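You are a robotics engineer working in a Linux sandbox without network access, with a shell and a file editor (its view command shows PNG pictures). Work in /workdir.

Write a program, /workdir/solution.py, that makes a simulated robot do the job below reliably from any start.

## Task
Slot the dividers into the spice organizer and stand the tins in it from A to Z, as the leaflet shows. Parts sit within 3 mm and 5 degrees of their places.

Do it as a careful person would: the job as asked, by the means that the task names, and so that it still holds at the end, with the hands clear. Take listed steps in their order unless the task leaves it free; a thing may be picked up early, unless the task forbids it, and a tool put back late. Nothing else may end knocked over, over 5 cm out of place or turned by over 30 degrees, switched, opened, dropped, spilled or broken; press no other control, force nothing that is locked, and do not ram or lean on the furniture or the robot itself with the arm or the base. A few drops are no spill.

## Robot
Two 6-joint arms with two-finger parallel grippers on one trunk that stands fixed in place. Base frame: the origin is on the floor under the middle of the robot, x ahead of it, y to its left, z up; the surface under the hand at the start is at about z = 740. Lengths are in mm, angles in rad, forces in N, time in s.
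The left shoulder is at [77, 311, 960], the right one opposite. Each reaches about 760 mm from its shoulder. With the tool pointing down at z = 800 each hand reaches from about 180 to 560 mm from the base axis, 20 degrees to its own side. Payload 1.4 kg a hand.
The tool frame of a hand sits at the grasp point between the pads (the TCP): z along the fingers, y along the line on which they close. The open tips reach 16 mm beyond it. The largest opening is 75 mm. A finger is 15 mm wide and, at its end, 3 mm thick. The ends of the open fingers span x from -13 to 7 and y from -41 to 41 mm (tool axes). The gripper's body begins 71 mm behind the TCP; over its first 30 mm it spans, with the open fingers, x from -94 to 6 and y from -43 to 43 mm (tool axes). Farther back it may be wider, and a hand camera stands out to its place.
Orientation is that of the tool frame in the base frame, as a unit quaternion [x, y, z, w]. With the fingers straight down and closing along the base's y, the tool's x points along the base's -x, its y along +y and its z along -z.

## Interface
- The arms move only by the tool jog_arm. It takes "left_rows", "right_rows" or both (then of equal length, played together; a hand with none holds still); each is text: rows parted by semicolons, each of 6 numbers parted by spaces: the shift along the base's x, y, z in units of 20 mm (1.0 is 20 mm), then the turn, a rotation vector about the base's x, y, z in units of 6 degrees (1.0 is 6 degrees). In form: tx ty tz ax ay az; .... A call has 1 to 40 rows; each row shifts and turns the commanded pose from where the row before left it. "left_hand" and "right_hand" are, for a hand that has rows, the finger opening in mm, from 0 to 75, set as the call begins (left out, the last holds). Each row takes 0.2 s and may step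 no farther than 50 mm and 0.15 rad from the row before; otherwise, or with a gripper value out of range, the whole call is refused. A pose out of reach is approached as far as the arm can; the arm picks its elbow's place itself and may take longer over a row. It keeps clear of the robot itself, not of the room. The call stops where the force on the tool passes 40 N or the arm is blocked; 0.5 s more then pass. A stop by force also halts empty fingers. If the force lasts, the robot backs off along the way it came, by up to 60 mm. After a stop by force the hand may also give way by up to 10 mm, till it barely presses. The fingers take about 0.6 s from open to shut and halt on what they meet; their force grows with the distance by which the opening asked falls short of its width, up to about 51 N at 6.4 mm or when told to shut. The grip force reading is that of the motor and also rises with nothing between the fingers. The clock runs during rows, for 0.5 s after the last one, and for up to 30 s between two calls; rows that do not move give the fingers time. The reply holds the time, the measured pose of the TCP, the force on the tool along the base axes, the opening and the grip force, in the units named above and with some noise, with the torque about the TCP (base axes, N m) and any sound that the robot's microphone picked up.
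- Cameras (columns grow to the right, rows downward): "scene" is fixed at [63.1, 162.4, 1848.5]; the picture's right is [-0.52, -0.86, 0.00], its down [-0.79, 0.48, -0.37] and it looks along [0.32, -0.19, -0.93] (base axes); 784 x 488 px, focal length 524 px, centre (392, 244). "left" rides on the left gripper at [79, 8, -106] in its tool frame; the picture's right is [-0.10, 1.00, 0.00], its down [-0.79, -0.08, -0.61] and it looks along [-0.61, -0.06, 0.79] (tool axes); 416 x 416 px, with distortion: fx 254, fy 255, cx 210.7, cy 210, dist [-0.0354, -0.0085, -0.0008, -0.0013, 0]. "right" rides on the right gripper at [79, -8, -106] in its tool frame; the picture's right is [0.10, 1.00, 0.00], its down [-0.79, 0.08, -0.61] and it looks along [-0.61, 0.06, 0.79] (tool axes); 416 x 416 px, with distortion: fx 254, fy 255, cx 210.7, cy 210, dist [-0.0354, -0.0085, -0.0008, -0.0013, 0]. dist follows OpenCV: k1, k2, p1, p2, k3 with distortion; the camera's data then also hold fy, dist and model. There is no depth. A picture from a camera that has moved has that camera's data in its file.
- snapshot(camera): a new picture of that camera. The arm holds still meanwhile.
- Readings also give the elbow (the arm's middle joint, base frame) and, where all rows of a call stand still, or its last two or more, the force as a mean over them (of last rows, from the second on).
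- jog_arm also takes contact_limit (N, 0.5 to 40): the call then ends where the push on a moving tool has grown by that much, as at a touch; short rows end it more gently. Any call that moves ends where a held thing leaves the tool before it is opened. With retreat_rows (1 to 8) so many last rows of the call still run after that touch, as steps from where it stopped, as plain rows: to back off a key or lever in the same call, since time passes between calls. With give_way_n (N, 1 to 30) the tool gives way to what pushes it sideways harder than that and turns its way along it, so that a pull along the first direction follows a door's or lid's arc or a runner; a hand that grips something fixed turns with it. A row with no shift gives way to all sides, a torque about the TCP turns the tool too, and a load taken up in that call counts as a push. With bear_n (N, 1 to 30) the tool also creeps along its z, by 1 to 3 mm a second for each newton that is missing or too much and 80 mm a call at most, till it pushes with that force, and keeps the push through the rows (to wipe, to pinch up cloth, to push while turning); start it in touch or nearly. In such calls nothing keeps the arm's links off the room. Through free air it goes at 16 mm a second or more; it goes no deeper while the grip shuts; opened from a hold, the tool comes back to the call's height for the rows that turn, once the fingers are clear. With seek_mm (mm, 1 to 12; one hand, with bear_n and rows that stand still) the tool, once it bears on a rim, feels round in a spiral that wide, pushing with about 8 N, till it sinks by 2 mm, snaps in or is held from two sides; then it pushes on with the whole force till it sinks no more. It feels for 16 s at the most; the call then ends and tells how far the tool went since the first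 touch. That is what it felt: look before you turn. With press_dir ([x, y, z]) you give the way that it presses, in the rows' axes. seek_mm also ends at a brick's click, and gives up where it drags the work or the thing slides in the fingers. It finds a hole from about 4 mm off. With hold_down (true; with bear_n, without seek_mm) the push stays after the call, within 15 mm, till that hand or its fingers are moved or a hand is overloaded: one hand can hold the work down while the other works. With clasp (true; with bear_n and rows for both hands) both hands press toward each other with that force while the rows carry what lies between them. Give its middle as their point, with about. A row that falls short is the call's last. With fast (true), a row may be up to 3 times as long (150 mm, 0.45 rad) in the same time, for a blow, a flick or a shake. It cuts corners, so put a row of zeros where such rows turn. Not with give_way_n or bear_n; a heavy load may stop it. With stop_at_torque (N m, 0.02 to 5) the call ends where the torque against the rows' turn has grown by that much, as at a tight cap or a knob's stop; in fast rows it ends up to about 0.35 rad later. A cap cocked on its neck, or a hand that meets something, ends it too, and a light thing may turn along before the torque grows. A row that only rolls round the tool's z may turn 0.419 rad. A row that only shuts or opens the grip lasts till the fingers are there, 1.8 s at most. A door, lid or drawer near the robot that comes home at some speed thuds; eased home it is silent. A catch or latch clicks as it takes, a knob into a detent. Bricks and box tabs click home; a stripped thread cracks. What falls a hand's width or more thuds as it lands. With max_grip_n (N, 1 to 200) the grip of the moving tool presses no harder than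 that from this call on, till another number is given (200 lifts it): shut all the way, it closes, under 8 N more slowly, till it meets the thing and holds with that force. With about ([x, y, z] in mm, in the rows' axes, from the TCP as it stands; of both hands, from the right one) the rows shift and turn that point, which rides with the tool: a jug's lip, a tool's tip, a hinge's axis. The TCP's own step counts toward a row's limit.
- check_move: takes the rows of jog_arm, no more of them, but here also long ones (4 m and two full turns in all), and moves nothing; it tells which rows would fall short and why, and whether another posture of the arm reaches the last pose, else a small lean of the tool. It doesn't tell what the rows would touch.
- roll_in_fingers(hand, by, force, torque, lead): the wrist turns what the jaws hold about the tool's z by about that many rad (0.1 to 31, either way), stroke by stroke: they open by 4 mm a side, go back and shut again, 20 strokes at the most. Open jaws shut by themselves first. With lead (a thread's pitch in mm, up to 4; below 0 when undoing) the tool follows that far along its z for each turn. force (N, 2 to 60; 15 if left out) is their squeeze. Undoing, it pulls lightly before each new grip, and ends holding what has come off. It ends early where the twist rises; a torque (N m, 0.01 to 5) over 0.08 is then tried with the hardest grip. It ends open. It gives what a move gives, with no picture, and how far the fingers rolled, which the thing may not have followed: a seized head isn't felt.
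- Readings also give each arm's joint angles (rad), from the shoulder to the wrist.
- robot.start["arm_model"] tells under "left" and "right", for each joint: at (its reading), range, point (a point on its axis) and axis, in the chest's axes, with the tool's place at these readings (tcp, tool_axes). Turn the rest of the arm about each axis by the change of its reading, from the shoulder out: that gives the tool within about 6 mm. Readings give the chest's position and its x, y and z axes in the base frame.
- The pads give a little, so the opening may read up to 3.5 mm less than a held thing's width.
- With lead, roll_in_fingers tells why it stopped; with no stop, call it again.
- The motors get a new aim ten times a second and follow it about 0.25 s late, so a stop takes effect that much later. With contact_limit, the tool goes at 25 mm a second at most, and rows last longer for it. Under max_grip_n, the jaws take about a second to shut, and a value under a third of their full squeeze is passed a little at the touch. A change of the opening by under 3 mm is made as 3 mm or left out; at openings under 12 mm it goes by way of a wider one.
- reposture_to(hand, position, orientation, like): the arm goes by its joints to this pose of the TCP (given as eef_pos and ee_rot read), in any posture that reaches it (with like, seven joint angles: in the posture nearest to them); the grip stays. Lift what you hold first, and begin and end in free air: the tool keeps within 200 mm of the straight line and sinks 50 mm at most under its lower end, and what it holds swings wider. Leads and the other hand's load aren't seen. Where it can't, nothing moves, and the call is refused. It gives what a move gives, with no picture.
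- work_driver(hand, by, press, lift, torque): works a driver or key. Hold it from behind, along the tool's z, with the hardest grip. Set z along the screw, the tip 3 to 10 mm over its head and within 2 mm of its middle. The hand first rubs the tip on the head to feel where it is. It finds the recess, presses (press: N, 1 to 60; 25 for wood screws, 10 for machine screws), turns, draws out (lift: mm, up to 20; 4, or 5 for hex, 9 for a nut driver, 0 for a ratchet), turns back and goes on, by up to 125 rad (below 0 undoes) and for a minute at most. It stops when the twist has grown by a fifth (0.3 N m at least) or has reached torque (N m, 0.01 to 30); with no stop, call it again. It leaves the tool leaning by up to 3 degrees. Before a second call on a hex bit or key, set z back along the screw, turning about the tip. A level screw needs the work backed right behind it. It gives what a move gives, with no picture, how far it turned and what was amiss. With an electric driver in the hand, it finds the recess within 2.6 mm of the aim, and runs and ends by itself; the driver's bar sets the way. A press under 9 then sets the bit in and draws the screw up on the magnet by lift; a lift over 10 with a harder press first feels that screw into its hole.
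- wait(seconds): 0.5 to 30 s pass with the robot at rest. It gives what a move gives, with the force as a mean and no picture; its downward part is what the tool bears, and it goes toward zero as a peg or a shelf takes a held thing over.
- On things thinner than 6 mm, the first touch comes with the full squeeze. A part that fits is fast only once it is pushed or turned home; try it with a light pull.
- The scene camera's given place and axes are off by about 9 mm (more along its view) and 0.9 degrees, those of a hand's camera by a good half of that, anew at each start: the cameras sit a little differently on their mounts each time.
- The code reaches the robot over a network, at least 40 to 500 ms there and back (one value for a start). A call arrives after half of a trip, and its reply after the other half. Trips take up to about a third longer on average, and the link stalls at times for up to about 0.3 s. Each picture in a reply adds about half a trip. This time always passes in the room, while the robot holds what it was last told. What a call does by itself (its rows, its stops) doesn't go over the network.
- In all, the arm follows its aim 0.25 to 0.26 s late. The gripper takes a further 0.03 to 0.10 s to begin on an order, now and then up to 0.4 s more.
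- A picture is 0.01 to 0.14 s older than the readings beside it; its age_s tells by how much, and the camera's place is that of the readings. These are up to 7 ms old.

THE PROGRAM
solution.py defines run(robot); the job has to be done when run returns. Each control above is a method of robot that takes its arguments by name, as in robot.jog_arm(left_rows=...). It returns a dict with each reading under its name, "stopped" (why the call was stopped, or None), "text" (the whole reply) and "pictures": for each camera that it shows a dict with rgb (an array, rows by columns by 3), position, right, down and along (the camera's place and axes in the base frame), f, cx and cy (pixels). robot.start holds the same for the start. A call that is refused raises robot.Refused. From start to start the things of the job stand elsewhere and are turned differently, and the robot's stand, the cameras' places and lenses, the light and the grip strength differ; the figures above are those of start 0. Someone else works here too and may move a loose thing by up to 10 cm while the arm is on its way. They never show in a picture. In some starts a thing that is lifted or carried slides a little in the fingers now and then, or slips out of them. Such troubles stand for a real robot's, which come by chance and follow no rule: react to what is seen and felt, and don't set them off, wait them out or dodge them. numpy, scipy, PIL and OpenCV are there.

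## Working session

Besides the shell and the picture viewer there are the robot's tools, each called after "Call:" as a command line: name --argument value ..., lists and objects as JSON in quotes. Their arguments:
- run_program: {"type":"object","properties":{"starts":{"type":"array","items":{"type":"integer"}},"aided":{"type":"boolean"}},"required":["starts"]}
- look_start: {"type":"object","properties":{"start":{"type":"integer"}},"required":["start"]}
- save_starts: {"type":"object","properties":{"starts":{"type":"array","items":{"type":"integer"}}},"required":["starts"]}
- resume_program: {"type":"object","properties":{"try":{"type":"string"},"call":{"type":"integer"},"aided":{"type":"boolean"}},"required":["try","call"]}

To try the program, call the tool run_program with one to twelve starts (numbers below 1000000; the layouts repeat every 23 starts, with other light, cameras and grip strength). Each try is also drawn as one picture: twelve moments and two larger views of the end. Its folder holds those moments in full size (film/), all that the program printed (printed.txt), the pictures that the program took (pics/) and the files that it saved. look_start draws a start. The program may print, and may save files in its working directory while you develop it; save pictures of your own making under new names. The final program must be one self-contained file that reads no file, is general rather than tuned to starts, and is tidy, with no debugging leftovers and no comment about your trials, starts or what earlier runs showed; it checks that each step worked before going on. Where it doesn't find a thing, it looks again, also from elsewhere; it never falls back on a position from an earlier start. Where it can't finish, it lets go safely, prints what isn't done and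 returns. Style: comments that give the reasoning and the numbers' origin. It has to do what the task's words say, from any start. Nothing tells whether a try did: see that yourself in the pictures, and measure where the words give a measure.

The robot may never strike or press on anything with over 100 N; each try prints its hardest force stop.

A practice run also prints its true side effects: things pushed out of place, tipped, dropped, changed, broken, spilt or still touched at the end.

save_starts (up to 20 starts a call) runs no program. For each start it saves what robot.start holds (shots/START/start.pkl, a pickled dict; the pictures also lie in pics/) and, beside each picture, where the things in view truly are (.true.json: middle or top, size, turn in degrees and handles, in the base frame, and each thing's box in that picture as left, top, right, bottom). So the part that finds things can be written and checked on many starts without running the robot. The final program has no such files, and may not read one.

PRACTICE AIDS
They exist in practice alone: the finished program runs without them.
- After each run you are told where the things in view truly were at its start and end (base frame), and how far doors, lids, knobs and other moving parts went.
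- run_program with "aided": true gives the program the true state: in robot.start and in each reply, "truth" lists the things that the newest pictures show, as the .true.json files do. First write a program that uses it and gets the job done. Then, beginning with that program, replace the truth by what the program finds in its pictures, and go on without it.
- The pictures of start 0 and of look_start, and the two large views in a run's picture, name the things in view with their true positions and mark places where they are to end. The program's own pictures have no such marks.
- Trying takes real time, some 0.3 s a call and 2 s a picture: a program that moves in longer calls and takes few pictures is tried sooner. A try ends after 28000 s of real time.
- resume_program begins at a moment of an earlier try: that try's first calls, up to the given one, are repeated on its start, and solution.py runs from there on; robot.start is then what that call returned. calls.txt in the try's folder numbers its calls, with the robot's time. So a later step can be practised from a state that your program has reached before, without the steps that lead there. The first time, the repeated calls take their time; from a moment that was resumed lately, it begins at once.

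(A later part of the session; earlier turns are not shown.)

```bash
cd /workdir && cat m/e_find.py m/f_plan.py m/g_motion.py
```

```text
# ---------------------------------------------------------------- finding things

EMPTY_BOX, SHORT_SHAPE, LONG_SHAPE = BoxShape(), DividerShape(long=False), DividerShape(long=True)
MAP_X, MAP_Y = (100.0, 900.0), (-850.0, 560.0)      # the part of the table that is searched


def table_grid(step, z):
    x, y = np.meshgrid(np.arange(*MAP_X, step), np.arange(*MAP_Y, step), indexing="ij")
    return np.stack([x, y, np.full(x.shape, z)], -1)


def likeness(rgb, ratios, widths):
    """1 for the colour with these ratios, falling to 0 for others."""
    return np.exp(-0.5 * (((colour_ratios(rgb) - ratios) / widths) ** 2).sum(-1))


BOX_WOOD, DIVIDER_WOOD = (0.24, 0.62), (0.5, 0.75)      # colour ratios of the two woods


def guess_box(picture):
    """The place where the organizer's outline best fits yellow wood in this picture, and its score."""
    step = 6.0
    grid = table_grid(step, TABLE_Z + 0.7 * BOX_RIM)
    pixels = picture.pixels_of(grid)
    wood = np.minimum(2 * likeness(picture.sample(pixels), BOX_WOOD, (0.11, 0.2)), 1)
    votes = ((wood - 0.4) * picture.shows(pixels)).astype(np.float32)
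    around = np.stack(np.meshgrid(*[np.arange(-40, 41) * step] * 2, indexing="ij"), -1)
    best = (0.0, None)
    for heading in np.arange(0, 180, 4) * DEG:
        outside = (np.abs(around @ turn("z", heading)[:2, :2]) - BOX_HALF).max(-1)
        outline = (outside < 4) - 0.7 * ((outside > 10) & (outside < 34))
        score = cv2.filter2D(votes, -1, outline.astype(np.float32), borderType=cv2.BORDER_CONSTANT)
        at = np.unravel_index(score.argmax(), score.shape)
        if score[at] > best[0]:
            best = (score[at], pose(*grid[at][:2], TABLE_Z) @ turn("z", heading))
    return best


def seen_on(pictures, maps, grid):
    """The mean of per-picture maps at the points of a grid, and how many pictures show each point."""
    total, count = np.zeros(grid.shape[:2], np.float32), np.zeros(grid.shape[:2], np.float32)
    for picture, image in zip(pictures, maps):
        pixels = picture.pixels_of(grid)
        weight = picture.shows(pixels) * np.minimum(1, (350 / np.linalg.norm(grid - picture.camera[:3, 3], axis=-1)) ** 3)
        total += weight * picture.sample(pixels, image)
        count += weight
    return total / (count + 0.05), count


def bar_scores(image, step, half_length, half_width, flank):
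    """For each point of a map the best match with a bar that has empty flanks, and that bar's heading."""
    size = int((half_length + 2 * flank) / step) + 1
    around = np.stack(np.meshgrid(*[np.arange(-size, size + 1) * step] * 2, indexing="ij"), -1)
    best, headings = np.zeros(image.shape, np.float32), np.zeros(image.shape)
    for heading in np.arange(0, np.pi, min(3 / half_length, 0.06)):
        along, across = np.moveaxis(np.abs(around @ turn("z", heading)[:2, :2]), -1, 0)
        core = np.clip(half_width + step / 2 - across, 0, step) * (along < half_length)
        sides = (np.abs(across - half_width - flank) < flank / 2) & (along < half_length)
        ends = (across < half_width + step / 2) & (along > half_length + 2) & (along < half_length + 2 * flank)
        bar = core / core.sum() - sides / sides.sum() - 0.3 * ends / ends.sum()
        score = cv2.filter2D(image, -1, bar.astype(np.float32), borderType=cv2.BORDER_CONSTANT)
        headings[score > best] = heading
        best = np.maximum(best, score)
    return best, headings


def standing_dividers(pictures, height=TRAY_FLOOR):
    """Poses of the long and of the short dividers that stand upright, the clearest first."""
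    step = 2.5
    maps = [np.minimum(2 * likeness(p.rgb, DIVIDER_WOOD, (0.13, 0.3)), 1).astype(np.float32) for p in pictures]
    # Only where a divider stands is there red wood at every height.
    grids = [table_grid(step, TABLE_Z + height + z) for z in (12, 25, 38)]
    wood = np.min([seen_on(pictures, maps, grid)[0] for grid in grids], 0)
    found = {}
    for half, most in ((LONG_HALF, 1), (SHORT_HALF, 5)):
        score, headings = bar_scores(wood, step, half, DIVIDER_HALF, 8.0)
        found[half] = []
        while len(found[half]) < most and score.max() > 0.3:
            at = np.unravel_index(score.argmax(), score.shape)
            place = pose(*grids[0][at][:2], TABLE_Z + height) @ turn("z", headings[at])
            found[half].append((place, score[at]))
            near = (np.abs(apply(inverse(place), grids[0])[..., :2]) < [half + 10, 12]).all(-1)
            score[near] = wood[near] = 0
    return found[LONG_HALF], found[SHORT_HALF]


# ---------------------------------------------------------------- what stands where, and room for the hand

@dataclass(eq=False)
class Part:
    name: str
    shape: object
    pose: np.ndarray = None      # None while it is not known where it is
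    home: np.ndarray = None      # its place in the organizer's frame, once it sits there


@dataclass
class Solid:
    """An upright block with rounded corners; the pose is that of the middle of its foot."""
    pose: np.ndarray
    half: np.ndarray
    height: float
    rounding: float = 0.0

    def distance(self, points):
        local = apply(inverse(self.pose), points)
        x, y = np.moveaxis(np.abs(local[..., :2]) - self.half + self.rounding, -1, 0)
        aside = np.hypot(np.maximum(x, 0), np.maximum(y, 0)) + np.minimum(np.maximum(x, y), 0) - self.rounding
        above = local[..., 2] - self.height
        return np.hypot(np.maximum(aside, 0), np.maximum(above, 0)) + np.minimum(np.maximum(aside, above), 0)


@dataclass
class Bench:
    """All that is known to stand on the table."""
    box: np.ndarray = None
    parts: list = field(default_factory=list)
    fixtures: list = field(default_factory=list)

    def move_box(self, place):
        self.box = pose(*place[:2, 3], TABLE_Z) @ turn("z", heading_of(place))
        for part in self.parts:
            if part.home is not None:
                part.pose = self.box @ part.home

    def solids(self, but=()):
        solids = [Solid(part.pose, part.shape.half, part.shape.height, part.shape.rounding)
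                  for part in self.parts if part not in but and part.pose is not None]
        if self.box is not None:
            wall = (BOX_WALL + GROOVE_DEPTH) / 2
            for axis, side in product(np.eye(2), (1, -1)):
                solids.append(Solid(self.box @ pose(*side * axis * (BOX_HALF - wall)), np.where(axis, wall, BOX_HALF), BOX_RIM))
        return solids + self.fixtures


def hand_spheres(opening):
    """Spheres (x, y, z, radius) in the tool frame that outline fingers, body and camera, as the other hand sees them."""
    spheres = [(86, 0, -114, 22), (50, 0, -116, 12), (-44, 0, -140, 40)]
    spheres += [(x, y, -85, 16) for x in (-80, -44, -8) for y in (-35, 0, 35)]
    for z in np.arange(16, -57, -6):
        front = np.interp(-z, -FINGER_INNER[:, 2], FINGER_INNER[:, 0]) - max(0, -40 - z)
        thickness = np.interp(-z, -FINGER_OUTER[:3, 2], FINGER_OUTER[:3, 1])
        spheres += [(x, side * (opening / 2 + out), z, 0)
                    for x in np.linspace(front, 5.5, 4) for out in (0, thickness) for side in (1, -1)]
    return np.array(spheres, float)


def clearance(tools, spheres, solids):
    """For each pose of a stack, the smallest gap between the spheres and the solids or a tray's rim."""
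    centres = apply(tools, spheres[:, :3])
    gaps = centres[..., 2] - TABLE_Z - TRAY_FLOOR
    low, high = centres.reshape(-1, 3).min(0) - 80, centres.reshape(-1, 3).max(0) + 80
    for solid in solids:
        if np.linalg.norm(solid.pose[:2, 3] - np.clip(solid.pose[:3, 3], low, high)[:2]) < solid.half.max():
            gaps = np.minimum(gaps, solid.distance(centres))
    return (gaps - spheres[:, 3]).min(-1)


def posture_cost(arm, tools):
    """Low where the joints are far from their limits and the wrist is straight; endless out of reach."""
    joints = arm.joints_for(tools)
    room = joint_room(joints)
    cost = 3 * np.exp(-np.maximum(room, 0) / 0.12) + 0.3 * joints[..., 4] ** 2 + 0.15 * joints[..., 5] ** 2
    return np.where(room > 0.04, cost, np.inf)


def grip_costs(arm, place, yaws, grips, opening, solids, moves=()):
    """For each grip on a thing at this place, the cost of the best of the yaws, and the place turned by that yaw.

    The arm has to reach the thing there, above it, and after each of the moves in the thing's frame.
    All things stand on the table and the hand comes from above, so its lowest pose is the tightest.
    """
    places = place @ turn("z", yaws)
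    tools = places[:, None] @ grips
    costs = np.max([posture_cost(arm, places[:, None] @ move @ grips) for move in (pose(), pose(z=60), *moves)], 0)
    fine = np.isfinite(costs)
    if fine.any():
        gaps = clearance(tools[fine], hand_spheres(opening), solids)
        costs[fine] += np.where(gaps > 1, 5 * np.exp(-np.maximum(gaps, 0) / 5), np.inf)
    return costs.min(0), places[costs.argmin(0)]


SIGHT = np.array([-np.sin(20 * DEG), 0, np.cos(20 * DEG)])      # the middle of the view that the gripper leaves free


def viewpoint(arm, point, distance, yaw, lean, solids):
    """The free tool pose nearest to the one that shows the point from this distance, yaw and lean."""
    further, turned, leans = np.meshgrid(np.arange(0, 161, 20), np.arange(-90, 91, 10) * DEG, np.arange(0, 61, 7.5) * DEG)
    hands = hand_pose(np.zeros(3), yaw + turned, leans)
    aimed = arm.mount[:3, 3] + (distance + further)[..., None] * SIGHT
    tools = pose(*np.moveaxis(point - (hands[..., :3, :3] @ aimed[..., None])[..., 0], -1, 0)) @ hands
    costs = posture_cost(arm, tools) + (further / 50) ** 2 + (turned / (20 * DEG)) ** 2 + ((leans - lean) / (20 * DEG)) ** 2
    for best in np.argsort(costs, axis=None)[:np.isfinite(costs).sum()]:
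        tool = tools.reshape(-1, 4, 4)[best]
        spheres = hand_spheres(75)
        if (apply(tool, spheres[:, :3])[:, 2] - spheres[:, 3]).min() > CRUISE_Z and clearance(tool, spheres, solids) > 20:
            return tool
    return None


# ---------------------------------------------------------------- moving an arm

class Trouble(Exception):
    """A step did not go as planned; the caller looks again and decides what to do."""


def between(start, end, shift_step, turn_step=4 * DEG):
    """Poses on the straight way from start (left out) to end."""
    shift, rotation = end[:3, 3] - start[:3, 3], to_twist(inverse(start) @ end)[3:]
    count = int(max(1, np.ceil(np.linalg.norm(shift) / shift_step), np.ceil(np.linalg.norm(rotation) / turn_step)))
    return [pose(*shift * k) @ start @ from_twist(np.r_[0, 0, 0, rotation * k]) for k in np.linspace(0, 1, count + 1)[1:]]


class Arm(Calibration):
    """One arm. All poses are true ones; the calibration turns them into what the motors are told."""

    def __init__(self, robot, hand, bench):
        super().__init__(hand)
        self.robot, self.bench, self.reply = robot, bench, robot.start
        self.command = self.reading          # rows count from the last command, not from the reading
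        self.part, self.held = None, None    # what the hand holds, and its pose in the tool frame
        self.other = None                    # the other arm

    @property
    def reading(self):
        return frame(Rotation.from_quat(self.reply[self.hand + "_ee_rot"]).as_matrix(), self.reply[self.hand + "_eef_pos"])

    @property
    def tool(self):
        """Where the tool has got to."""
        return self.tool_at(joints_for(self.hand, self.reading))

    @property
    def aim(self):
        """Where the tool was last told to be."""
        return self.tool_at(joints_for(self.hand, self.command))

    @property
    def opening(self):
        return self.reply[self.hand + "_gripper_width"]

    @property
    def force(self):
        return np.array(self.reply[self.hand + "_force"])

    def look(self):
        return Picture(self, self.robot.snapshot(camera=self.hand)["pictures"][self.hand], self.opening)

    def play(self, path, rest=2, opening=None, touching=False, **options):
        """Go through a list of joint readings, then rest for some rows. Tells why it stopped early, if it did.

        In free air the next move counts from where the tool came to rest. While it is touching something
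        it counts from the command, so that the soft joints keep up their push.
        """
        if not np.isfinite(path).all():
            raise Trouble(f"the {self.hand} arm cannot reach")
        commands = [self.command] + [forward(self.hand, joints) for joints in path]
        commands += commands[-1:] * rest
        if opening is not None:
            options[self.hand + "_hand"] = float(opening)
        for first in range(0, len(commands) - 1, 40):
            part = commands[first:first + 41]
            rows = [np.r_[(b[:3, 3] - a[:3, 3]) / 20, to_twist(b @ inverse(a))[3:] / (6 * DEG)]
                    for a, b in zip(part, part[1:])]
            text = "; ".join(" ".join(f"{value:.5f}" for value in row) for row in rows)
            self.reply = self.robot.jog_arm(**{self.hand + "_rows": text}, **options)
            if self.reply["stopped"]:
                break
        self.command = commands[-1] if touching and not self.reply["stopped"] else self.reading
        return self.reply["stopped"]

    def line(self, stops, step):
        return [self.joints_for(at) for a, b in zip(stops, stops[1:]) for at in between(a, b, step)]

    def arc(self, start, goal):
        """The way on which all joints turn evenly, so that none leaves its range; it starts and ends softly."""
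        start, end = self.joints_for(start), self.joints_for(goal)
        if not np.isfinite([start, end]).all():
            raise Trouble(f"the {self.hand} arm cannot reach")
        for count in range(1, 200):
            share = np.linspace(0, 1, count + 1)[:, None]
            path = start + (end - start) * (share - np.sin(2 * np.pi * share) / (3 * np.pi))
            tools = forward(self.hand, path)
            steps = np.abs([to_twist(inverse(a) @ b) for a, b in zip(tools, tools[1:])])
            if np.linalg.norm(steps[:, :3], axis=1).max() < 40 and np.linalg.norm(steps[:, 3:], axis=1).max() < 0.14:
                return list(path[1:])

    def slide(self, *goals, step=15.0, **options):
        """Go to each of the tool poses in a straight line."""
        return self.play(self.line([self.aim, *goals], step), **options)

    def settle(self, goal, step=8.0, tolerance=0.7):
        """Go to a pose in free air, and make up for what the joints' friction leaves over."""
        for _ in range(3):
            self.slide(goal, step=step)
            if np.linalg.norm((self.tool - goal)[:3, 3]) < tolerance:
                break

    def grip(self, opening, **options):
        return self.play([], rest=5, opening=opening, **options)

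    def spheres(self):
        """The outline of the hand and of what it holds."""
        spheres = hand_spheres(self.opening)
        if self.part is not None:
            (length, width), height = self.part.shape.half, self.part.shape.height
            points = list(product(np.linspace(-length, length, int(length / 12) + 2), (-width, width), (0, height)))
            spheres = np.vstack([spheres, np.c_[apply(self.held, points), np.zeros(len(points))]])
        return spheres

    def obstacles(self, but=None):
        """What stands on the table, and an endlessly tall block round the other hand and its load."""
        tool, spheres = self.other.tool, self.other.spheres()
        upright = pose(*tool[:2, 3], TABLE_Z) @ turn("z", yaw_of(tool))
        centres = apply(inverse(upright) @ tool, spheres[:, :3])[:, :2]
        low, high = (centres - spheres[:, 3:]).min(0), (centres + spheres[:, 3:]).max(0)
        hand = Solid(upright @ pose(*(low + high) / 2), (high - low) / 2, np.inf, 30.0)
        return self.bench.solids(but=(but, self.part, self.other.part)) + [hand]

    def raised(self, tool, extra=0.0):
        """The pose above this one in which hand and load pass over all tins."""
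        spheres = self.spheres()
        lowest = (apply(tool, spheres[:, :3])[:, 2] - spheres[:, 3]).min()
        return pose(z=max(0, CRUISE_Z + extra - lowest)) @ tool

    def drawn_in(self, tool, radius):
        """The pose turned upright and drawn back towards the shoulder, short of the leaflet."""
        out = tool[:2, 3] - shoulder(self.hand)[:2]
        heading = np.arctan2(out[1], out[0])
        yaw = heading + np.clip(wrapped(yaw_of(tool) - heading), -1.2, 1.2)
        place = shoulder(self.hand)[:2] + out * min(1, radius / np.linalg.norm(out))
        return self.raised(hand_pose([*place, tool[2, 3]], yaw, 0.6 * np.arccos(-tool[2, 2])), 25)

    def travel(self, goal, **options):
        """Go up, over and down to a tool pose, by the first of a few routes that keeps clear of everything."""
        start, solids, routes = self.aim, self.obstacles(), []
        for extra, radius in ((0, None), (25, None), (50, None), (0, 440), (0, 360), (0, 280)):
            stops = [self.raised(start, extra), self.raised(goal, extra)]
            if radius:
                stops[1:1] = self.drawn_in(start, radius), self.drawn_in(goal, radius)
            if joint_room(self.joints_for(np.array(stops[1:]))).min() < 0 or np.isnan(self.joints_for(stops[0])).any():
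                continue
            over = [joints for a, b in zip(stops, stops[1:]) for joints in self.arc(a, b)]
            tools = np.array([self.tool_at(joints) for joints in over])
            routes.append((clearance(tools, self.spheres(), solids).min(), stops, over))
            if routes[-1][0] > 14:
                break
        if not routes or max(route[0] for route in routes) < 2:
            raise Trouble(f"no free way for the {self.hand} arm")
        _, stops, over = max(routes, key=lambda route: route[0])
        stopped = self.play(self.line([start, stops[0]], 20) + over + self.line([stops[-1], goal], 15), rest=3, **options)
        if stopped:
            raise Trouble(f"the {self.hand} arm was stopped on its way: {stopped}")

    def polar(self, radius, inward, z, lean):
        """A tool pose that faces away from the shoulder; inward is its heading towards the other arm, in degrees."""
        yaw = -SIDE[self.hand] * inward * DEG
        position = shoulder(self.hand) * [1, 1, 0] + [radius * np.cos(yaw), radius * np.sin(yaw), z]
        return hand_pose(position, yaw, lean * DEG)

    def park(self):
        """Wait at the robot's side, out of the other arm's way."""
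        rest = self.polar(250, -45, 970, 0)
        if np.linalg.norm((self.tool - rest)[:3, 3]) > 30:
            self.travel(rest)

    def view(self, point, distance, yaw, lean):
        """A picture of the point from about this distance and direction; None if the arm cannot get there."""
        tool = viewpoint(self, point, distance, yaw, lean, self.obstacles())
        if tool is None:
            return None
        self.travel(tool)
        return self.look()
```

```bash
cd /workdir && cat m/h_take.py m/i_divider.py m/z_dev.py x4.py dv.py mk.sh
```

```text
# ---------------------------------------------------------------- taking a part and letting it go

PAD = np.array([-3.0, 0.0, 6.0])         # the middle of a finger's pad in the tool frame


def grip_at(x, z, lean):
    """The tool's pose in a part's frame that puts the pads' middle at this point, with the camera on the +x side."""
    return hand_pose([x, 0, z], np.pi, lean * DEG) @ pose(*-PAD)


def locate(picture, guess, shape, spread, search=True):
    """The pose near the guess at which the shape lies on the picture's edges, and the fit."""
    fit = fit_edges(picture, inverse(picture.camera) @ guess, shape, spread, search)
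    say('   fit', type(shape).__name__, picture.index, round(fit.share, 2), round(fit.support), tw(inverse(guess) @ picture.camera @ fit.pose))
    return picture.camera @ fit.pose, fit


def filled(picture, place, shape):
    """The share of the shape's inside that has its colour."""
    pixels = picture.pixels_of(apply(place, shape.core))[None]
    shown = picture.shows(pixels)
    return shape.likeness(picture.sample(pixels))[shown].sum() / (shown.sum() + 1)


def box_shape(bench):
    """The organizer with what sits in it."""
    contents = []
    for part in bench.parts:
        if part.home is not None:
            corners = apply(part.home, corners_of((*-part.shape.half, 0), (*part.shape.half, part.shape.height)))
            contents.append((corners.min(0), corners.max(0)))
    return BoxShape(contents)


def locate_box(picture, bench, shift=3.0):
    """The organizer's pose as this picture has it, small tilts included: they make up for the arm's errors."""
    box, fit = locate(picture, bench.box, box_shape(bench), spread_of((shift, shift, 2), (0.5, 0.5, shift / 4)))
    if fit.share < 0.2 or fit.support < 30:
        raise Trouble("the organizer is not where it was")
    return box


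def look_past_load(arm):
    """A picture in which what the hand holds is left out."""
    picture = arm.look()
    picture.cover_part(arm.part.shape, picture.tool @ arm.held)
    return picture


def take(arm, part, grip, opening):
    """Grasp a standing part and lift it. Its pose has to be turned so that the grip fits it."""
    arm.travel(arm.raised(pose(z=45) @ part.pose @ grip), opening=opening)
    for spread, search in ((spread_of((5, 4, 2), (0.4, 0.4, 2)), True), (spread_of(2, (0.4, 0.4, 1)), False)):
        picture = arm.look()
        found, fit = locate(picture, part.pose, part.shape, spread, search)
        say('   filled', filled(picture, found, part.shape))
        if fit.share < 0.25 or filled(picture, found, part.shape) < 0.4:
            raise Trouble(f"{part.name} is not where it was")
        part.pose = levelled(found)
        if search:
            arm.slide(pose(z=35) @ part.pose @ grip, rest=0)
            arm.slide(part.pose @ grip, step=8, rest=3)
    # The jaws centre the part and turn it square; the rest stays as it was seen.
    seen = to_twist(inverse(part.pose) @ arm.tool @ inverse(grip))
    say('  at grasp', seen * [1, 1, 1, 57.3, 57.3, 57.3])
    arm.grip(0)
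    if abs(arm.opening - 2 * part.shape.half[1] + 1) > 3:
        arm.grip(opening)
        raise Trouble(f"the fingers missed {part.name}")
    arm.part, arm.held = part, inverse(from_twist(seen * [1, 0, 1, 0, 1, 0]) @ grip)
    arm.slide(pose(z=14) @ arm.aim, step=3, rest=0, touching=True)
    arm.slide(arm.raised(arm.aim))
    say('  lifted', arm.opening, arm.force)


def let_go(arm, opening):
    """Take the push off, open, and rise out of the way."""
    arm.slide(arm.tool, step=3, rest=0)
    arm.grip(opening)
    arm.part = arm.held = None
    arm.slide(arm.raised(arm.aim), step=12)


# ---------------------------------------------------------------- slotting the dividers in

SLOT_DEPTH = BOX_RIM - BOX_FLOOR


def threading(half):
    """The stops of a divider on its way into the grooves: those for the first end, and those for the second.

    The grooves leave 0.3 mm of play, less than the arm can aim. But it gives way by 1 to 3 mm for each
    newton, so each end is pressed on the wall and wiped over its groove, at a slant so that one edge
    catches. A stop gives the first end's lower corner (x from the groove's back, y from its middle, z
    from the rim), then the divider's yaw, tilt and roll in degrees. A corner inside the wood means a push.
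    """
    wide = 1 + (half - SHORT_HALF) / 220         # the farther from the wrist, the more an end lags
    degree = 2 * half * DEG                      # how far one degree moves the second end
    first = [(-2.2, -3 * wide, 3, 4, 3.5, 7),                # hover beside the groove,
             (-2.2, -3 * wide, -2.5, 4, 3.5, 7),             # land on the rim
             (-2.2, 7 * wide, -3, 6, 4, 7),                  # and wipe across.
             (1, 7 * wide, -4, 6, 4.2, 3),                   # If it has slipped off inwards, bear on the wall
             (1, -8 * wide, -4, 5.5, 4.2, 3),                # and wipe back.
             (3, -1, -4, 2.5, 4.2, 3),
             (4, 0, -4, 4 * wide / degree, 8 / degree, 3)]   # At the groove's back, the second end is over its lips.
    second = [first[-1],
              (4, 0, -5, 4 * wide / degree, (3 - wide) / degree, 5),
              (4, 0, -5, -8 * wide / degree, (3 - wide) / degree, 5),
              (2, 0, -6, -2 / degree, 0, 1),
              (0.5, 0, -8, 0, 0, 0)]
    return np.array(first, float), np.array(second, float)


def over_slot(half, stop):
    """A divider's pose in its slot's frame at one of those stops."""
    (x, y, z), (yaw, tilt, roll) = stop[:3], stop[3:] * DEG
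    return pose(half + x, y, SLOT_DEPTH + z) @ turn("z", yaw) @ turn("y", tilt) @ turn("x", -roll) @ pose(-half)


def wipe(arm, slot, stops):
    """Lead the held divider through the stops, its ends moving by 1.5 mm a row at most."""
    half, rows = arm.part.shape.half[0], []
    for a, b in zip(stops, stops[1:]):
        way = max(np.abs(b - a).max(), np.abs(b - a)[3:5].max() * half * DEG)
        rows += list(np.linspace(a, b, int(way / 1.5) + 2)[1:])
    stopped = arm.play([arm.joints_for(slot @ over_slot(half, row) @ inverse(arm.held)) for row in rows],
                       rest=0, touching=True)
    return not stopped


def watch(arm, box, doubt):
    """The held divider's pose as the other hand sees it from the side, against the organizer at the given pose."""
    side, shape, tool = arm.other.look(), arm.part.shape, arm.tool
    side.cover_part(shape, tool @ arm.held)
    side.cover_hand(tool, arm.opening)
    across = locate_box(side, arm.bench) @ inverse(box)
    side.develop()
    side.cover_hand(across @ tool, arm.opening, sides=[np.sign(apply(inverse(tool), side.camera[:3, 3])[1])])
    spread = adjoint(pose(*apply(inverse(arm.held), PAD))) @ spread_of((doubt, 0.2, doubt), (0.1, doubt * 40 / shape.half[0], 0.05))
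    found, fit = locate(side, across @ tool @ arm.held, shape, spread)
    say('   filled', filled(side, found, shape))
    return inverse(across) @ found


def gauge(arm, doubt):
    """Measure how the divider sits in the fingers, and return the organizer's pose.

    The hand's own camera looks along the divider and tells only where it is sideways. The other hand's
    camera looks at its face and tells the rest. Both see the organizer, which ties them together.
    """
    own = look_past_load(arm)
    box = locate_box(own, arm.bench)
    arm.bench.move_box(box)
    arm.held = inverse(arm.tool) @ watch(arm, box, doubt)
    own.covered[:] = 0
    shape = HeldDividerShape(arm.part.shape, apply(inverse(arm.held), PAD)[0])
    found, _ = locate(own, own.tool @ arm.held, shape, spread_of((0.1, 0.4, 0.1), (0.3, 0.05, 0.3)), search=False)
    arm.held = inverse(own.tool) @ found
    return box


def corners_in(arm, box, home):
    """Where the lower corners of both ends are: from the first groove's back, and from the rim."""
    half = arm.part.shape.half[0]
    ends = np.array([[half, 0, 0], [-half, 0, 0]])
    seen = apply(inverse(box @ home) @ watch(arm, box, 2), ends) - ends - [0, 0, SLOT_DEPTH]
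    say('  ends', seen.ravel().round(1), 'F', (box @ home)[:3, :3].T @ arm.force)
    return seen


def push_home(arm, slot):
    """Slide the threaded divider down to the floor, rocking it a little where it binds."""
    for depth in (18, 30, SLOT_DEPTH + 5):
        for rocking in range(3):
            level = slot @ pose(z=SLOT_DEPTH - depth)
            rocks = [pose(x, y) @ turn("x", y * DEG) for x, y in ((2, 2), (-2, 2), (-2, -2), (2, -2))] * (rocking > 0)
            arm.slide(*[level @ rock @ inverse(arm.held) for rock in (*rocks, pose())], step=3, touching=True)
            height = (inverse(slot) @ arm.tool @ arm.held)[2, 3]
            say('  depth', depth, rocking, round(height, 1), arm.force)
            if height < max(SLOT_DEPTH - depth + 4, 1.5):
                break
        else:
            return False
    return True


def thread(arm, home):
    """One attempt to get both ends into their grooves and the divider down on the floor."""
    half = arm.part.shape.half[0]
    first, second = threading(half)
    arm.slide(gauge(arm, 3) @ home @ pose(z=4) @ over_slot(half, first[0]) @ inverse(arm.held), step=5)
    box = gauge(arm, 1)
    slot = box @ home
    arm.slide(slot @ over_slot(half, first[0]) @ inverse(arm.held), step=2, rest=0, touching=True)
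    if wipe(arm, slot, first):
        x, _, z = corners_in(arm, box, home)[0]
        if x > -2 and z < -2 and wipe(arm, slot, second) and corners_in(arm, box, home)[:, 2].max() < -3:
            if push_home(arm, slot):
                return True
    arm.slide(arm.tool, pose(z=12) @ arm.tool, slot @ pose(z=SLOT_DEPTH + 18) @ inverse(arm.held), step=4)
    return False


def divider_grip(arm, part, home):
    """The best grip, with the part's pose and its place in the organizer each turned to fit it."""
    bench, half = arm.bench, part.shape.half[0]
    # A short divider is best held by its middle. The long one is held between two of the short ones.
    offsets = (0, 15, 28) if half == SHORT_HALF else (-22, -27, -32, 23, 28, 33)
    offsets, leans = np.array(list(product(offsets, range(0, 46, 5)))).T
    grips = np.array([grip_at(x, 25, lean) for x, lean in zip(offsets, leans)])
    ends, solids = np.array([0, np.pi]), bench.solids(but=[part])
    moves = [over_slot(half, stop) for stops in threading(half) for stop in stops]
    taking, starts = grip_costs(arm, part.pose, ends, grips, 20, solids)
    placing, goals = grip_costs(arm, bench.box @ home, ends, grips, 14, solids, moves)
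    costs = taking + placing + np.abs(offsets) / 10 + ((leans - 10) / 25) ** 2
    best = costs.argmin()
    say('PLAN', part.name, offsets[best], leans[best], costs[best])
    if not np.isfinite(costs[best]):
        raise Trouble(f"there is no room to grip {part.name}")
    return grips[best], starts[best], inverse(bench.box) @ goals[best]


def post_watcher(arm, slot):
    """Bring the other hand to where its camera looks at the held divider's face."""
    watcher, middle = arm.other, slot[:3, 3] + [0, 0, SLOT_DEPTH + 5]
    outward = np.arctan2(*(middle - shoulder(watcher.hand))[1::-1])
    facing = outward + wrapped(heading_of(slot) + np.pi / 2 - outward, np.pi)
    tool = viewpoint(watcher, middle, 270 + 0.3 * arm.part.shape.half[0], facing, 25 * DEG, watcher.obstacles())
    if tool is None:
        raise Trouble("the other hand cannot get a view of the divider")
    say('watch', round(yaw_of(tool) / DEG), round(facing / DEG), round(np.arccos(-tool[2, 2]) / DEG), round(np.linalg.norm((tool @ arm.other.mount)[:3, 3] - middle)))
    watcher.travel(tool, opening=75)


def slot_in(arm, part, home):
    bench = arm.bench
    grip, part.pose, home = divider_grip(arm, part, home)
    take(arm, part, grip, 20)
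    arm.travel(bench.box @ home @ pose(z=SLOT_DEPTH + 18) @ inverse(arm.held))
    post_watcher(arm, bench.box @ home)
    for attempt in range(6):
        ok = thread(arm, home)
        say('RESULT', part.name, attempt, ok)
        if ok:
            break
    else:
        raise Trouble(f"{part.name} does not go in")
    let_go(arm, 14)
    part.home = home
    bench.move_box(bench.box)


# ================================================================ development only
import pickle, time, sys
np.set_printoptions(precision=2, suppress=True, linewidth=170)
LOG = []
def say(*a):
    with open("log.txt", "a") as f: print(*a, file=f)
def tw(T): return to_twist(T) * [1, 1, 1, 57.3, 57.3, 57.3]
def tpose(t): return pose(t['centre'][0], t['centre'][1], t['foot_top_z'][0]) @ turn('z', t['yaw'] * DEG)
def look(self, tag=""):
    r = self.robot.snapshot(camera=self.hand); tag = tag or sys._getframe(1).f_code.co_name
    p = Picture(self, r["pictures"][self.hand], self.opening)
    p.truth = r.get("truth"); p.index = len(LOG)
    LOG.append(dict(hand=self.hand, data=r["pictures"][self.hand], opening=self.opening, truth=r.get("truth"), tag=tag, held=self.held, box=self.bench.box,
                    cal=(self.values.copy(), self.base.copy(), self.white.copy(), self.box_guess.copy())))
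    return p
Arm.look = look
def save_log(): pickle.dump(LOG, open("log.pkl", "wb"))
SPY=True
class TinStub:
    half=np.array([20.,20.]);height=70.;rounding=20.
def calibrate(a):
    P=[]
    for v in ((190,-30,1000,0),(190,30,1000,0),(330,28,1020,10),(430,22,1020,25),(430,-2,1020,25),(330,-22,1020,10)):
        a.travel(a.polar(*v));P.append(a.look('survey'))
    a.learn_white(P);[p.develop() for p in P];a.learn_fingers(P);[p.develop() for p in P]
    G=[guess_box(p) for p in P];order=np.argsort([-g[0] for g in G]);a.box_guess=G[order[0]][1]
    for k in order:
        if G[k][0]>130: a.learn_box(P[k])
    c=a.box[:3,3]+[0,0,40];rad=np.arctan2(*(c-shoulder(a.hand))[1::-1])
    for dy,lean,d in ((-50,0,240),(50,0,260),(0,30,240),(70,25,230),(-60,20,240)):
        p=a.view(c,d,rad+dy*DEG,lean*DEG)
        if p is not None: say('cal',a.learn_box(p),a.box_fits[-1][1].share);P.append(p)
    return P
def truth_parts(truths):
    T={}
    for t in truths: T[(t['name'],tuple(np.round(np.array(t['centre'])/8)) if 'short' in t['name'] else 0)]=t
    return list(T.values())
def run(robot):
    try: main(robot)
    except Trouble as e: say('TROUBLE',e)
    finally: save_log()
def prepare(robot,hands):
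    bench=Bench();arms={h:Arm(robot,h,bench) for h in SIDE};P=[]
    arms['left'].other,arms['right'].other=arms['right'],arms['left']
    for a in arms.values(): a.park()
    for h in hands:
        P+=calibrate(arms[h])
        if h!=hands[-1]: arms[h].park()
    T=truth_parts(robot.start['truth']+[t for p in P for t in p.truth]);O=tpose(T[0])
    for h in hands:
        a=arms[h];B=a.box
        if abs(wrapped(heading_of(B)-heading_of(O)))>1.5: B=B@turn('z',np.pi)
        a.base=O@inverse(B)
    bench.box=O
    for t in T[1:]: bench.parts.append(Part(t['name'],TinStub if 'tin' in t['name'] else LONG_SHAPE if 'long' in t['name'] else SHORT_SHAPE,tpose(t)))
    return bench,arms
def main(robot):
    bench,arms=prepare(robot,['left','right'])
    homes=sorted([pose(g,0,BOX_FLOOR)@turn('z',np.pi/2) for g in GROOVES],key=lambda h:-(bench.box@h)[1,3])
    for part,home in zip([p for p in bench.parts if 'short' in p.name],homes): slot_in(arms['right'],part,home)
    arms['left'].park()
    slot_in(arms['right'],[p for p in bench.parts if 'long' in p.name][0],pose(z=BOX_FLOOR))
    arms['left'].park();arms['right'].park()
import os;os.environ['OPENBLAS_NUM_THREADS']='1'
import glob,pickle,sys,time
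for f in sorted(glob.glob('/workdir/m/[a-y]_*.py')): exec(compile(open(f).read(),f,'exec'))
np.set_printoptions(precision=2,suppress=True,linewidth=190)
cv2.setNumThreads(1)
from sv import survey
def big(p,s=1,g=1): return cv2.resize((255*(np.clip(p.rgb[...,::-1],0,255)/255)**g).astype(np.uint8),None,fx=s,fy=s,interpolation=cv2.INTER_CUBIC)
def dots(im,uv,s=1,col=(0,255,0),r=10):
    for u in np.reshape(uv,(-1,2)):
        if abs(u).max()<3000: cv2.circle(im,(int((u[0]+.5)*s*16-8),int((u[1]+.5)*s*16-8)),r,col,-1,cv2.LINE_AA,4)
def show(im,p,T,shape,s=1,col=(0,255,0),r=10): dots(im,p.project(apply(T,shape.edges(inverse(T)[:3,3])[:,0])),s,col,r)
def txt(im,t,at=(4,16)): cv2.putText(im,str(t),at,0,.5,(0,0,0),3);cv2.putText(im,str(t),at,0,.5,(0,255,255),1)
def grid(ims,n,name='s'):
    ims=list(ims)
    while len(ims)%n: ims.append(np.zeros_like(ims[0]))
    cv2.imwrite(f'/workdir/v/{name}.png',np.vstack([np.hstack(ims[i:i+n]) for i in range(0,len(ims),n)]))
def tw(T): return to_twist(T)*[1,1,1,57.3,57.3,57.3]
def tpose(t): return pose(t['centre'][0],t['centre'][1],t['foot_top_z'][0])@turn('z',t['yaw']*DEG)
def calibrated(i):
    st,V,T=survey(i);C=pickle.load(open('/workdir/cal.pkl','rb'))[i];A={};P={}
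    for h in C:
        c=A[h]=Calibration(h);c.values,c.base,c.white,c.box_guess=C[h]
        P[h]=[Picture(c,p,r[h+'_gripper_width']) for cam,p,r in V if cam==h]
    return A,P,T
def load(run):
    d=glob.glob(f'/workdir/runs/{run}*')[0];out=[]
    for e in pickle.load(open(d+'/log.pkl','rb')):
        c=Calibration(e['hand']);c.values,c.base,c.white,c.box_guess=e['cal']
        p=Picture(c,e['data'],e['opening']);p.truth=e['truth'];p.tag=e['tag'];p.e=e;out.append(p)
    return out
#!/bin/bash
# mk.sh extra.py : development build
cd /workdir; cat m/[a-y]_*.py m/z_dev.py "$@" > solution.py
```

```bash
cd /workdir && ls runs/023*; tail -120 runs/023_start0/log.txt; cat sv.py; nproc
```

```text
runs/023_start0:
calls.txt
film
film.png
log.pkl
log.txt
pics
printed.txt
solution.py

runs/023_start10:
calls.txt
film
film.png
log.pkl
log.txt
pics
printed.txt
solution.py

runs/023_start14:
calls.txt
film
film.png
log.pkl
log.txt
pics
printed.txt
solution.py
   fit BoxShape 63 0.53 134 [ 0.56 -0.23 -0.    0.06 -0.06 -0.12]
   fit DividerShape 63 0.39 47 [-0.75  0.05  1.7   0.01  1.03 -0.  ]
   filled 0.9729972507642664
   fit HeldDividerShape 62 0.64 44 [-0.04 -0.17  0.01 -0.04 -0.    0.04]
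   fit BoxShape 64 0.66 272 [-1.08 -0.53 -0.63  0.35  0.09 -0.28]
   fit BoxShape 65 0.5 108 [ 1.4   0.4  -0.05  0.15 -0.    0.17]
   fit DividerShape 65 0.43 51 [ 0.15  0.05  0.36  0.   -0.17  0.  ]
   filled 0.9777777777777777
   fit HeldDividerShape 64 0.66 45 [-0.03 -0.09  0.01 -0.05 -0.    0.06]
   fit BoxShape 66 0.52 103 [ 1.31  0.44  0.1   0.08 -0.01  0.18]
   fit DividerShape 66 0.39 47 [ 0.78  0.03 -0.24  0.01 -0.36  0.  ]
   filled 0.9782608695652174
  ends [ 0.1  0.3 -6.2  0.6 -4.7  3.1] F [-3.3  -1.   -0.68]
   fit BoxShape 67 0.56 106 [ 1.5   0.44  0.03  0.06 -0.06  0.19]
   fit DividerShape 67 0.32 39 [-0.47  0.04  1.    0.01  0.01 -0.  ]
   filled 0.9775453355577257
  ends [-0.4 -1.1 -6.7 -0.4 -1.4 -5.5] F [0.84 0.78 1.09]
  depth 18 0 24.9 [0.3 0.5 1.2]
  depth 30 0 12.3 [-0.6 -0.5  0.8]
  depth 47.0 0 0.9 [-2.8 -0.8 12.7]
RESULT short divider 0 True
PLAN long divider -22 10 3.9312251200693993
   fit DividerShape 68 0.56 143 [ 0.68 -0.87 -0.29 -0.8  -0.01  0.33]
   filled 0.99
   fit DividerShape 69 0.53 110 [-0.54 -0.68  0.15  0.3  -0.01  0.11]
   filled 0.9232307521776221
  at grasp [ 0.21  0.11 -2.05 -0.   -0.32  0.12]
  lifted 4.4 [ 0.8 -0.4 -1.3]
watch -1 9 38 320
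   fit BoxShape 70 0.7 204 [ 0.79  0.15  0.71  0.25 -0.27  0.22]
   fit BoxShape 71 0.46 194 [-3.53  0.    3.89 -0.38  0.43 -0.44]
   fit DividerShape 71 0.41 153 [-2.6  -0.03 -4.7  -0.    1.8  -0.01]
   filled 0.971071385625583
   fit HeldDividerShape 70 0.41 36 [-0.01  0.    0.   -0.07 -0.   -0.16]
   fit BoxShape 72 0.69 198 [-0.48 -0.01  0.6   0.3  -0.33 -0.14]
   fit BoxShape 73 0.5 201 [-3.28 -0.26  3.79 -0.45  0.54 -0.41]
   fit DividerShape 73 0.4 149 [-0.55  0.01 -0.2  -0.   -0.05  0.01]
   filled 0.9854700425091911
   fit HeldDividerShape 72 0.47 42 [-0.01 -0.03  0.   -0.03 -0.    0.01]
   fit BoxShape 74 0.51 206 [-2.89 -0.34  3.94 -0.43  0.49 -0.31]
   fit DividerShape 74 0.39 149 [0.87 0.04 0.41 0.   0.31 0.  ]
   filled 0.9604234483506945
  ends [ 5.2  1.3  6.9  5.4 13.8 10.5] F [ 1.48 -3.47 -0.91]
RESULT long divider 0 False
   fit BoxShape 75 0.67 198 [ 1.14  0.55  0.77  0.3  -0.28  0.22]
   fit BoxShape 76 0.46 210 [-4.   -1.11  3.73 -0.44  0.41 -0.46]
   fit DividerShape 76 0.39 136 [-0.03  0.03  0.56  0.02  0.2  -0.  ]
   filled 0.9730462105043473
   fit HeldDividerShape 75 0.41 36 [-0.   -0.01  0.    0.06 -0.   -0.14]
   fit BoxShape 77 0.69 191 [-1.54 -0.46  0.86  0.26 -0.31 -0.22]
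   fit BoxShape 78 0.47 195 [-2.55 -0.6   3.76 -0.42  0.45 -0.27]
   fit DividerShape 78 0.39 144 [ 0.19 -0.   -0.06 -0.   -0.24  0.01]
   filled 0.9639022599405317
   fit HeldDividerShape 77 0.44 39 [-0.01  0.05  0.   -0.06 -0.    0.06]
   fit BoxShape 79 0.5 196 [-2.49 -0.76  3.92 -0.45  0.47 -0.23]
   fit DividerShape 79 0.38 145 [ 1.54  0.02 -0.36 -0.    0.23 -0.  ]
   filled 0.949652099609375
  ends [ 5.8 -6.7 12.6  6.1  6.2 11.5] F [-1.18  4.04 -0.59]
RESULT long divider 1 False
   fit BoxShape 80 0.66 198 [ 1.64  0.47  0.65  0.22 -0.28  0.23]
   fit BoxShape 81 0.45 206 [-3.79 -1.84  3.55 -0.4   0.38 -0.37]
   fit DividerShape 81 0.37 129 [-0.21  0.01 -0.47  0.01  0.14 -0.  ]
   filled 0.9789518326047867
   fit HeldDividerShape 80 0.4 35 [-0.   -0.07  0.    0.03 -0.    0.01]
   fit BoxShape 82 0.68 187 [-1.4  -0.62  0.72  0.33 -0.31 -0.22]
   fit BoxShape 83 0.48 189 [-2.51 -0.83  3.88 -0.39  0.44 -0.21]
   fit DividerShape 83 0.38 141 [ 0.    0.05  0.36  0.01 -0.03  0.  ]
   filled 0.9739127830222801
   fit HeldDividerShape 82 0.46 41 [-0.01 -0.03  0.   -0.1  -0.    0.01]
   fit BoxShape 84 0.52 202 [-2.5  -0.92  4.1  -0.51  0.46 -0.19]
   fit DividerShape 84 0.4 153 [ 1.23  0.02  0.45 -0.    0.02  0.  ]
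   filled 0.9814857765480324
  ends [ 5.6 -5.  11.2  5.6 -1.8 14.1] F [ 1.58 -3.48 -1.01]
RESULT long divider 2 False
   fit BoxShape 85 0.68 207 [ 0.61  0.49  0.27  0.24 -0.24  0.19]
   fit BoxShape 86 0.47 214 [-3.01 -1.46  3.81 -0.4   0.43 -0.38]
   fit DividerShape 86 0.36 128 [ 0.74  0.01 -1.46  0.01  0.03  0.  ]
   filled 0.9663380299966167
   fit HeldDividerShape 85 0.43 37 [-0.   -0.13  0.    0.09 -0.   -0.05]
   fit BoxShape 87 0.66 183 [-1.   -0.39  0.62  0.28 -0.29 -0.2 ]
   fit BoxShape 88 0.49 196 [-1.98 -1.11  3.79 -0.39  0.46 -0.19]
   fit DividerShape 88 0.36 134 [-0.52  0.05  1.24  0.   -0.01  0.  ]
   filled 0.9635456226490162
   fit HeldDividerShape 87 0.44 39 [-0.01  0.07  0.   -0.05 -0.    0.02]
   fit BoxShape 89 0.5 196 [-1.96 -1.03  3.99 -0.46  0.4  -0.13]
   fit DividerShape 89 0.4 151 [ 1.81  0.    0.17 -0.01 -0.01  0.  ]
   filled 0.9632844147858797
  ends [ 6.1 -7.6 13.   6.2 -0.3 13.1] F [ 1.44 -3.67  0.39]
RESULT long divider 3 False
   fit BoxShape 90 0.69 205 [ 1.62  0.16  0.75  0.24 -0.29  0.26]
   fit BoxShape 91 0.45 204 [-3.66 -1.05  3.88 -0.33  0.38 -0.36]
   fit DividerShape 91 0.35 122 [ 0.11  0.02  0.24  0.01 -0.28  0.  ]
   filled 0.960259271046472
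   fit HeldDividerShape 90 0.44 39 [-0.01 -0.    0.   -0.06 -0.    0.03]
   fit BoxShape 92 0.69 191 [-1.27 -0.26  0.63  0.28 -0.3  -0.25]
   fit BoxShape 93 0.48 189 [-2.32 -1.31  3.73 -0.46  0.48 -0.18]
   fit DividerShape 93 0.39 144 [-0.35  0.02  0.21 -0.    0.13 -0.  ]
   filled 0.9818386501736112
   fit HeldDividerShape 92 0.48 41 [-0.01 -0.03  0.   -0.03 -0.    0.01]
   fit BoxShape 94 0.51 195 [-2.3  -0.77  4.03 -0.37  0.38 -0.1 ]
   fit DividerShape 94 0.39 148 [ 1.97  0.02 -0.03 -0.    0.03  0.  ]
   filled 0.967035816333912
  ends [ 5.1 -8.  10.9  5.2 -3.1 15.7] F [ 0.94 -2.99  0.59]
RESULT long divider 4 False
   fit BoxShape 95 0.68 207 [ 1.15  0.22  0.91  0.25 -0.26  0.22]
   fit BoxShape 96 0.46 207 [-3.52 -1.12  3.88 -0.36  0.42 -0.39]
   fit DividerShape 96 0.34 119 [ 0.35  0.01 -0.04  0.01  0.08 -0.  ]
   filled 0.9800871014595032
   fit HeldDividerShape 95 0.44 39 [-0.    0.01  0.   -0.01 -0.   -0.03]
   fit BoxShape 97 0.68 190 [-1.64 -0.07  0.6   0.25 -0.29 -0.23]
   fit BoxShape 98 0.49 195 [-1.8  -1.23  3.94 -0.47  0.48 -0.19]
   fit DividerShape 98 0.38 143 [ 0.42 -0.   -0.1  -0.   -0.11  0.  ]
   filled 0.9728908962673611
   fit HeldDividerShape 97 0.41 36 [-0.01 -0.01  0.   -0.02 -0.   -0.02]
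   fit BoxShape 99 0.52 202 [-1.77 -1.08  3.94 -0.36  0.43 -0.13]
   fit DividerShape 99 0.41 156 [1.58 0.03 0.13 0.   0.15 0.  ]
   filled 0.9646995261863426
  ends [ 6.2 -6.1 11.1  6.2 -3.6 13. ] F [ 1.42 -1.94 -0.6 ]
RESULT long divider 5 False
TROUBLE long divider does not go in
import pickle,glob,numpy as np
def survey(i):
    st,log=pickle.load(open(glob.glob(f'runs/00[89]_start{i}/log.pkl')[0],'rb'))
    T={}
    for t in st['truth']+[t for e in log for t in e[3].get('truth',[])]: T[(t['name'],tuple(np.round(np.array(t['centre'])/8)) if 'short' in t['name'] else 0)]=t
    return st,[(e[1],e[3]['pictures'][e[1]],e[2]) for e in log if e[0]=='snap'],list(T.values())
2
```

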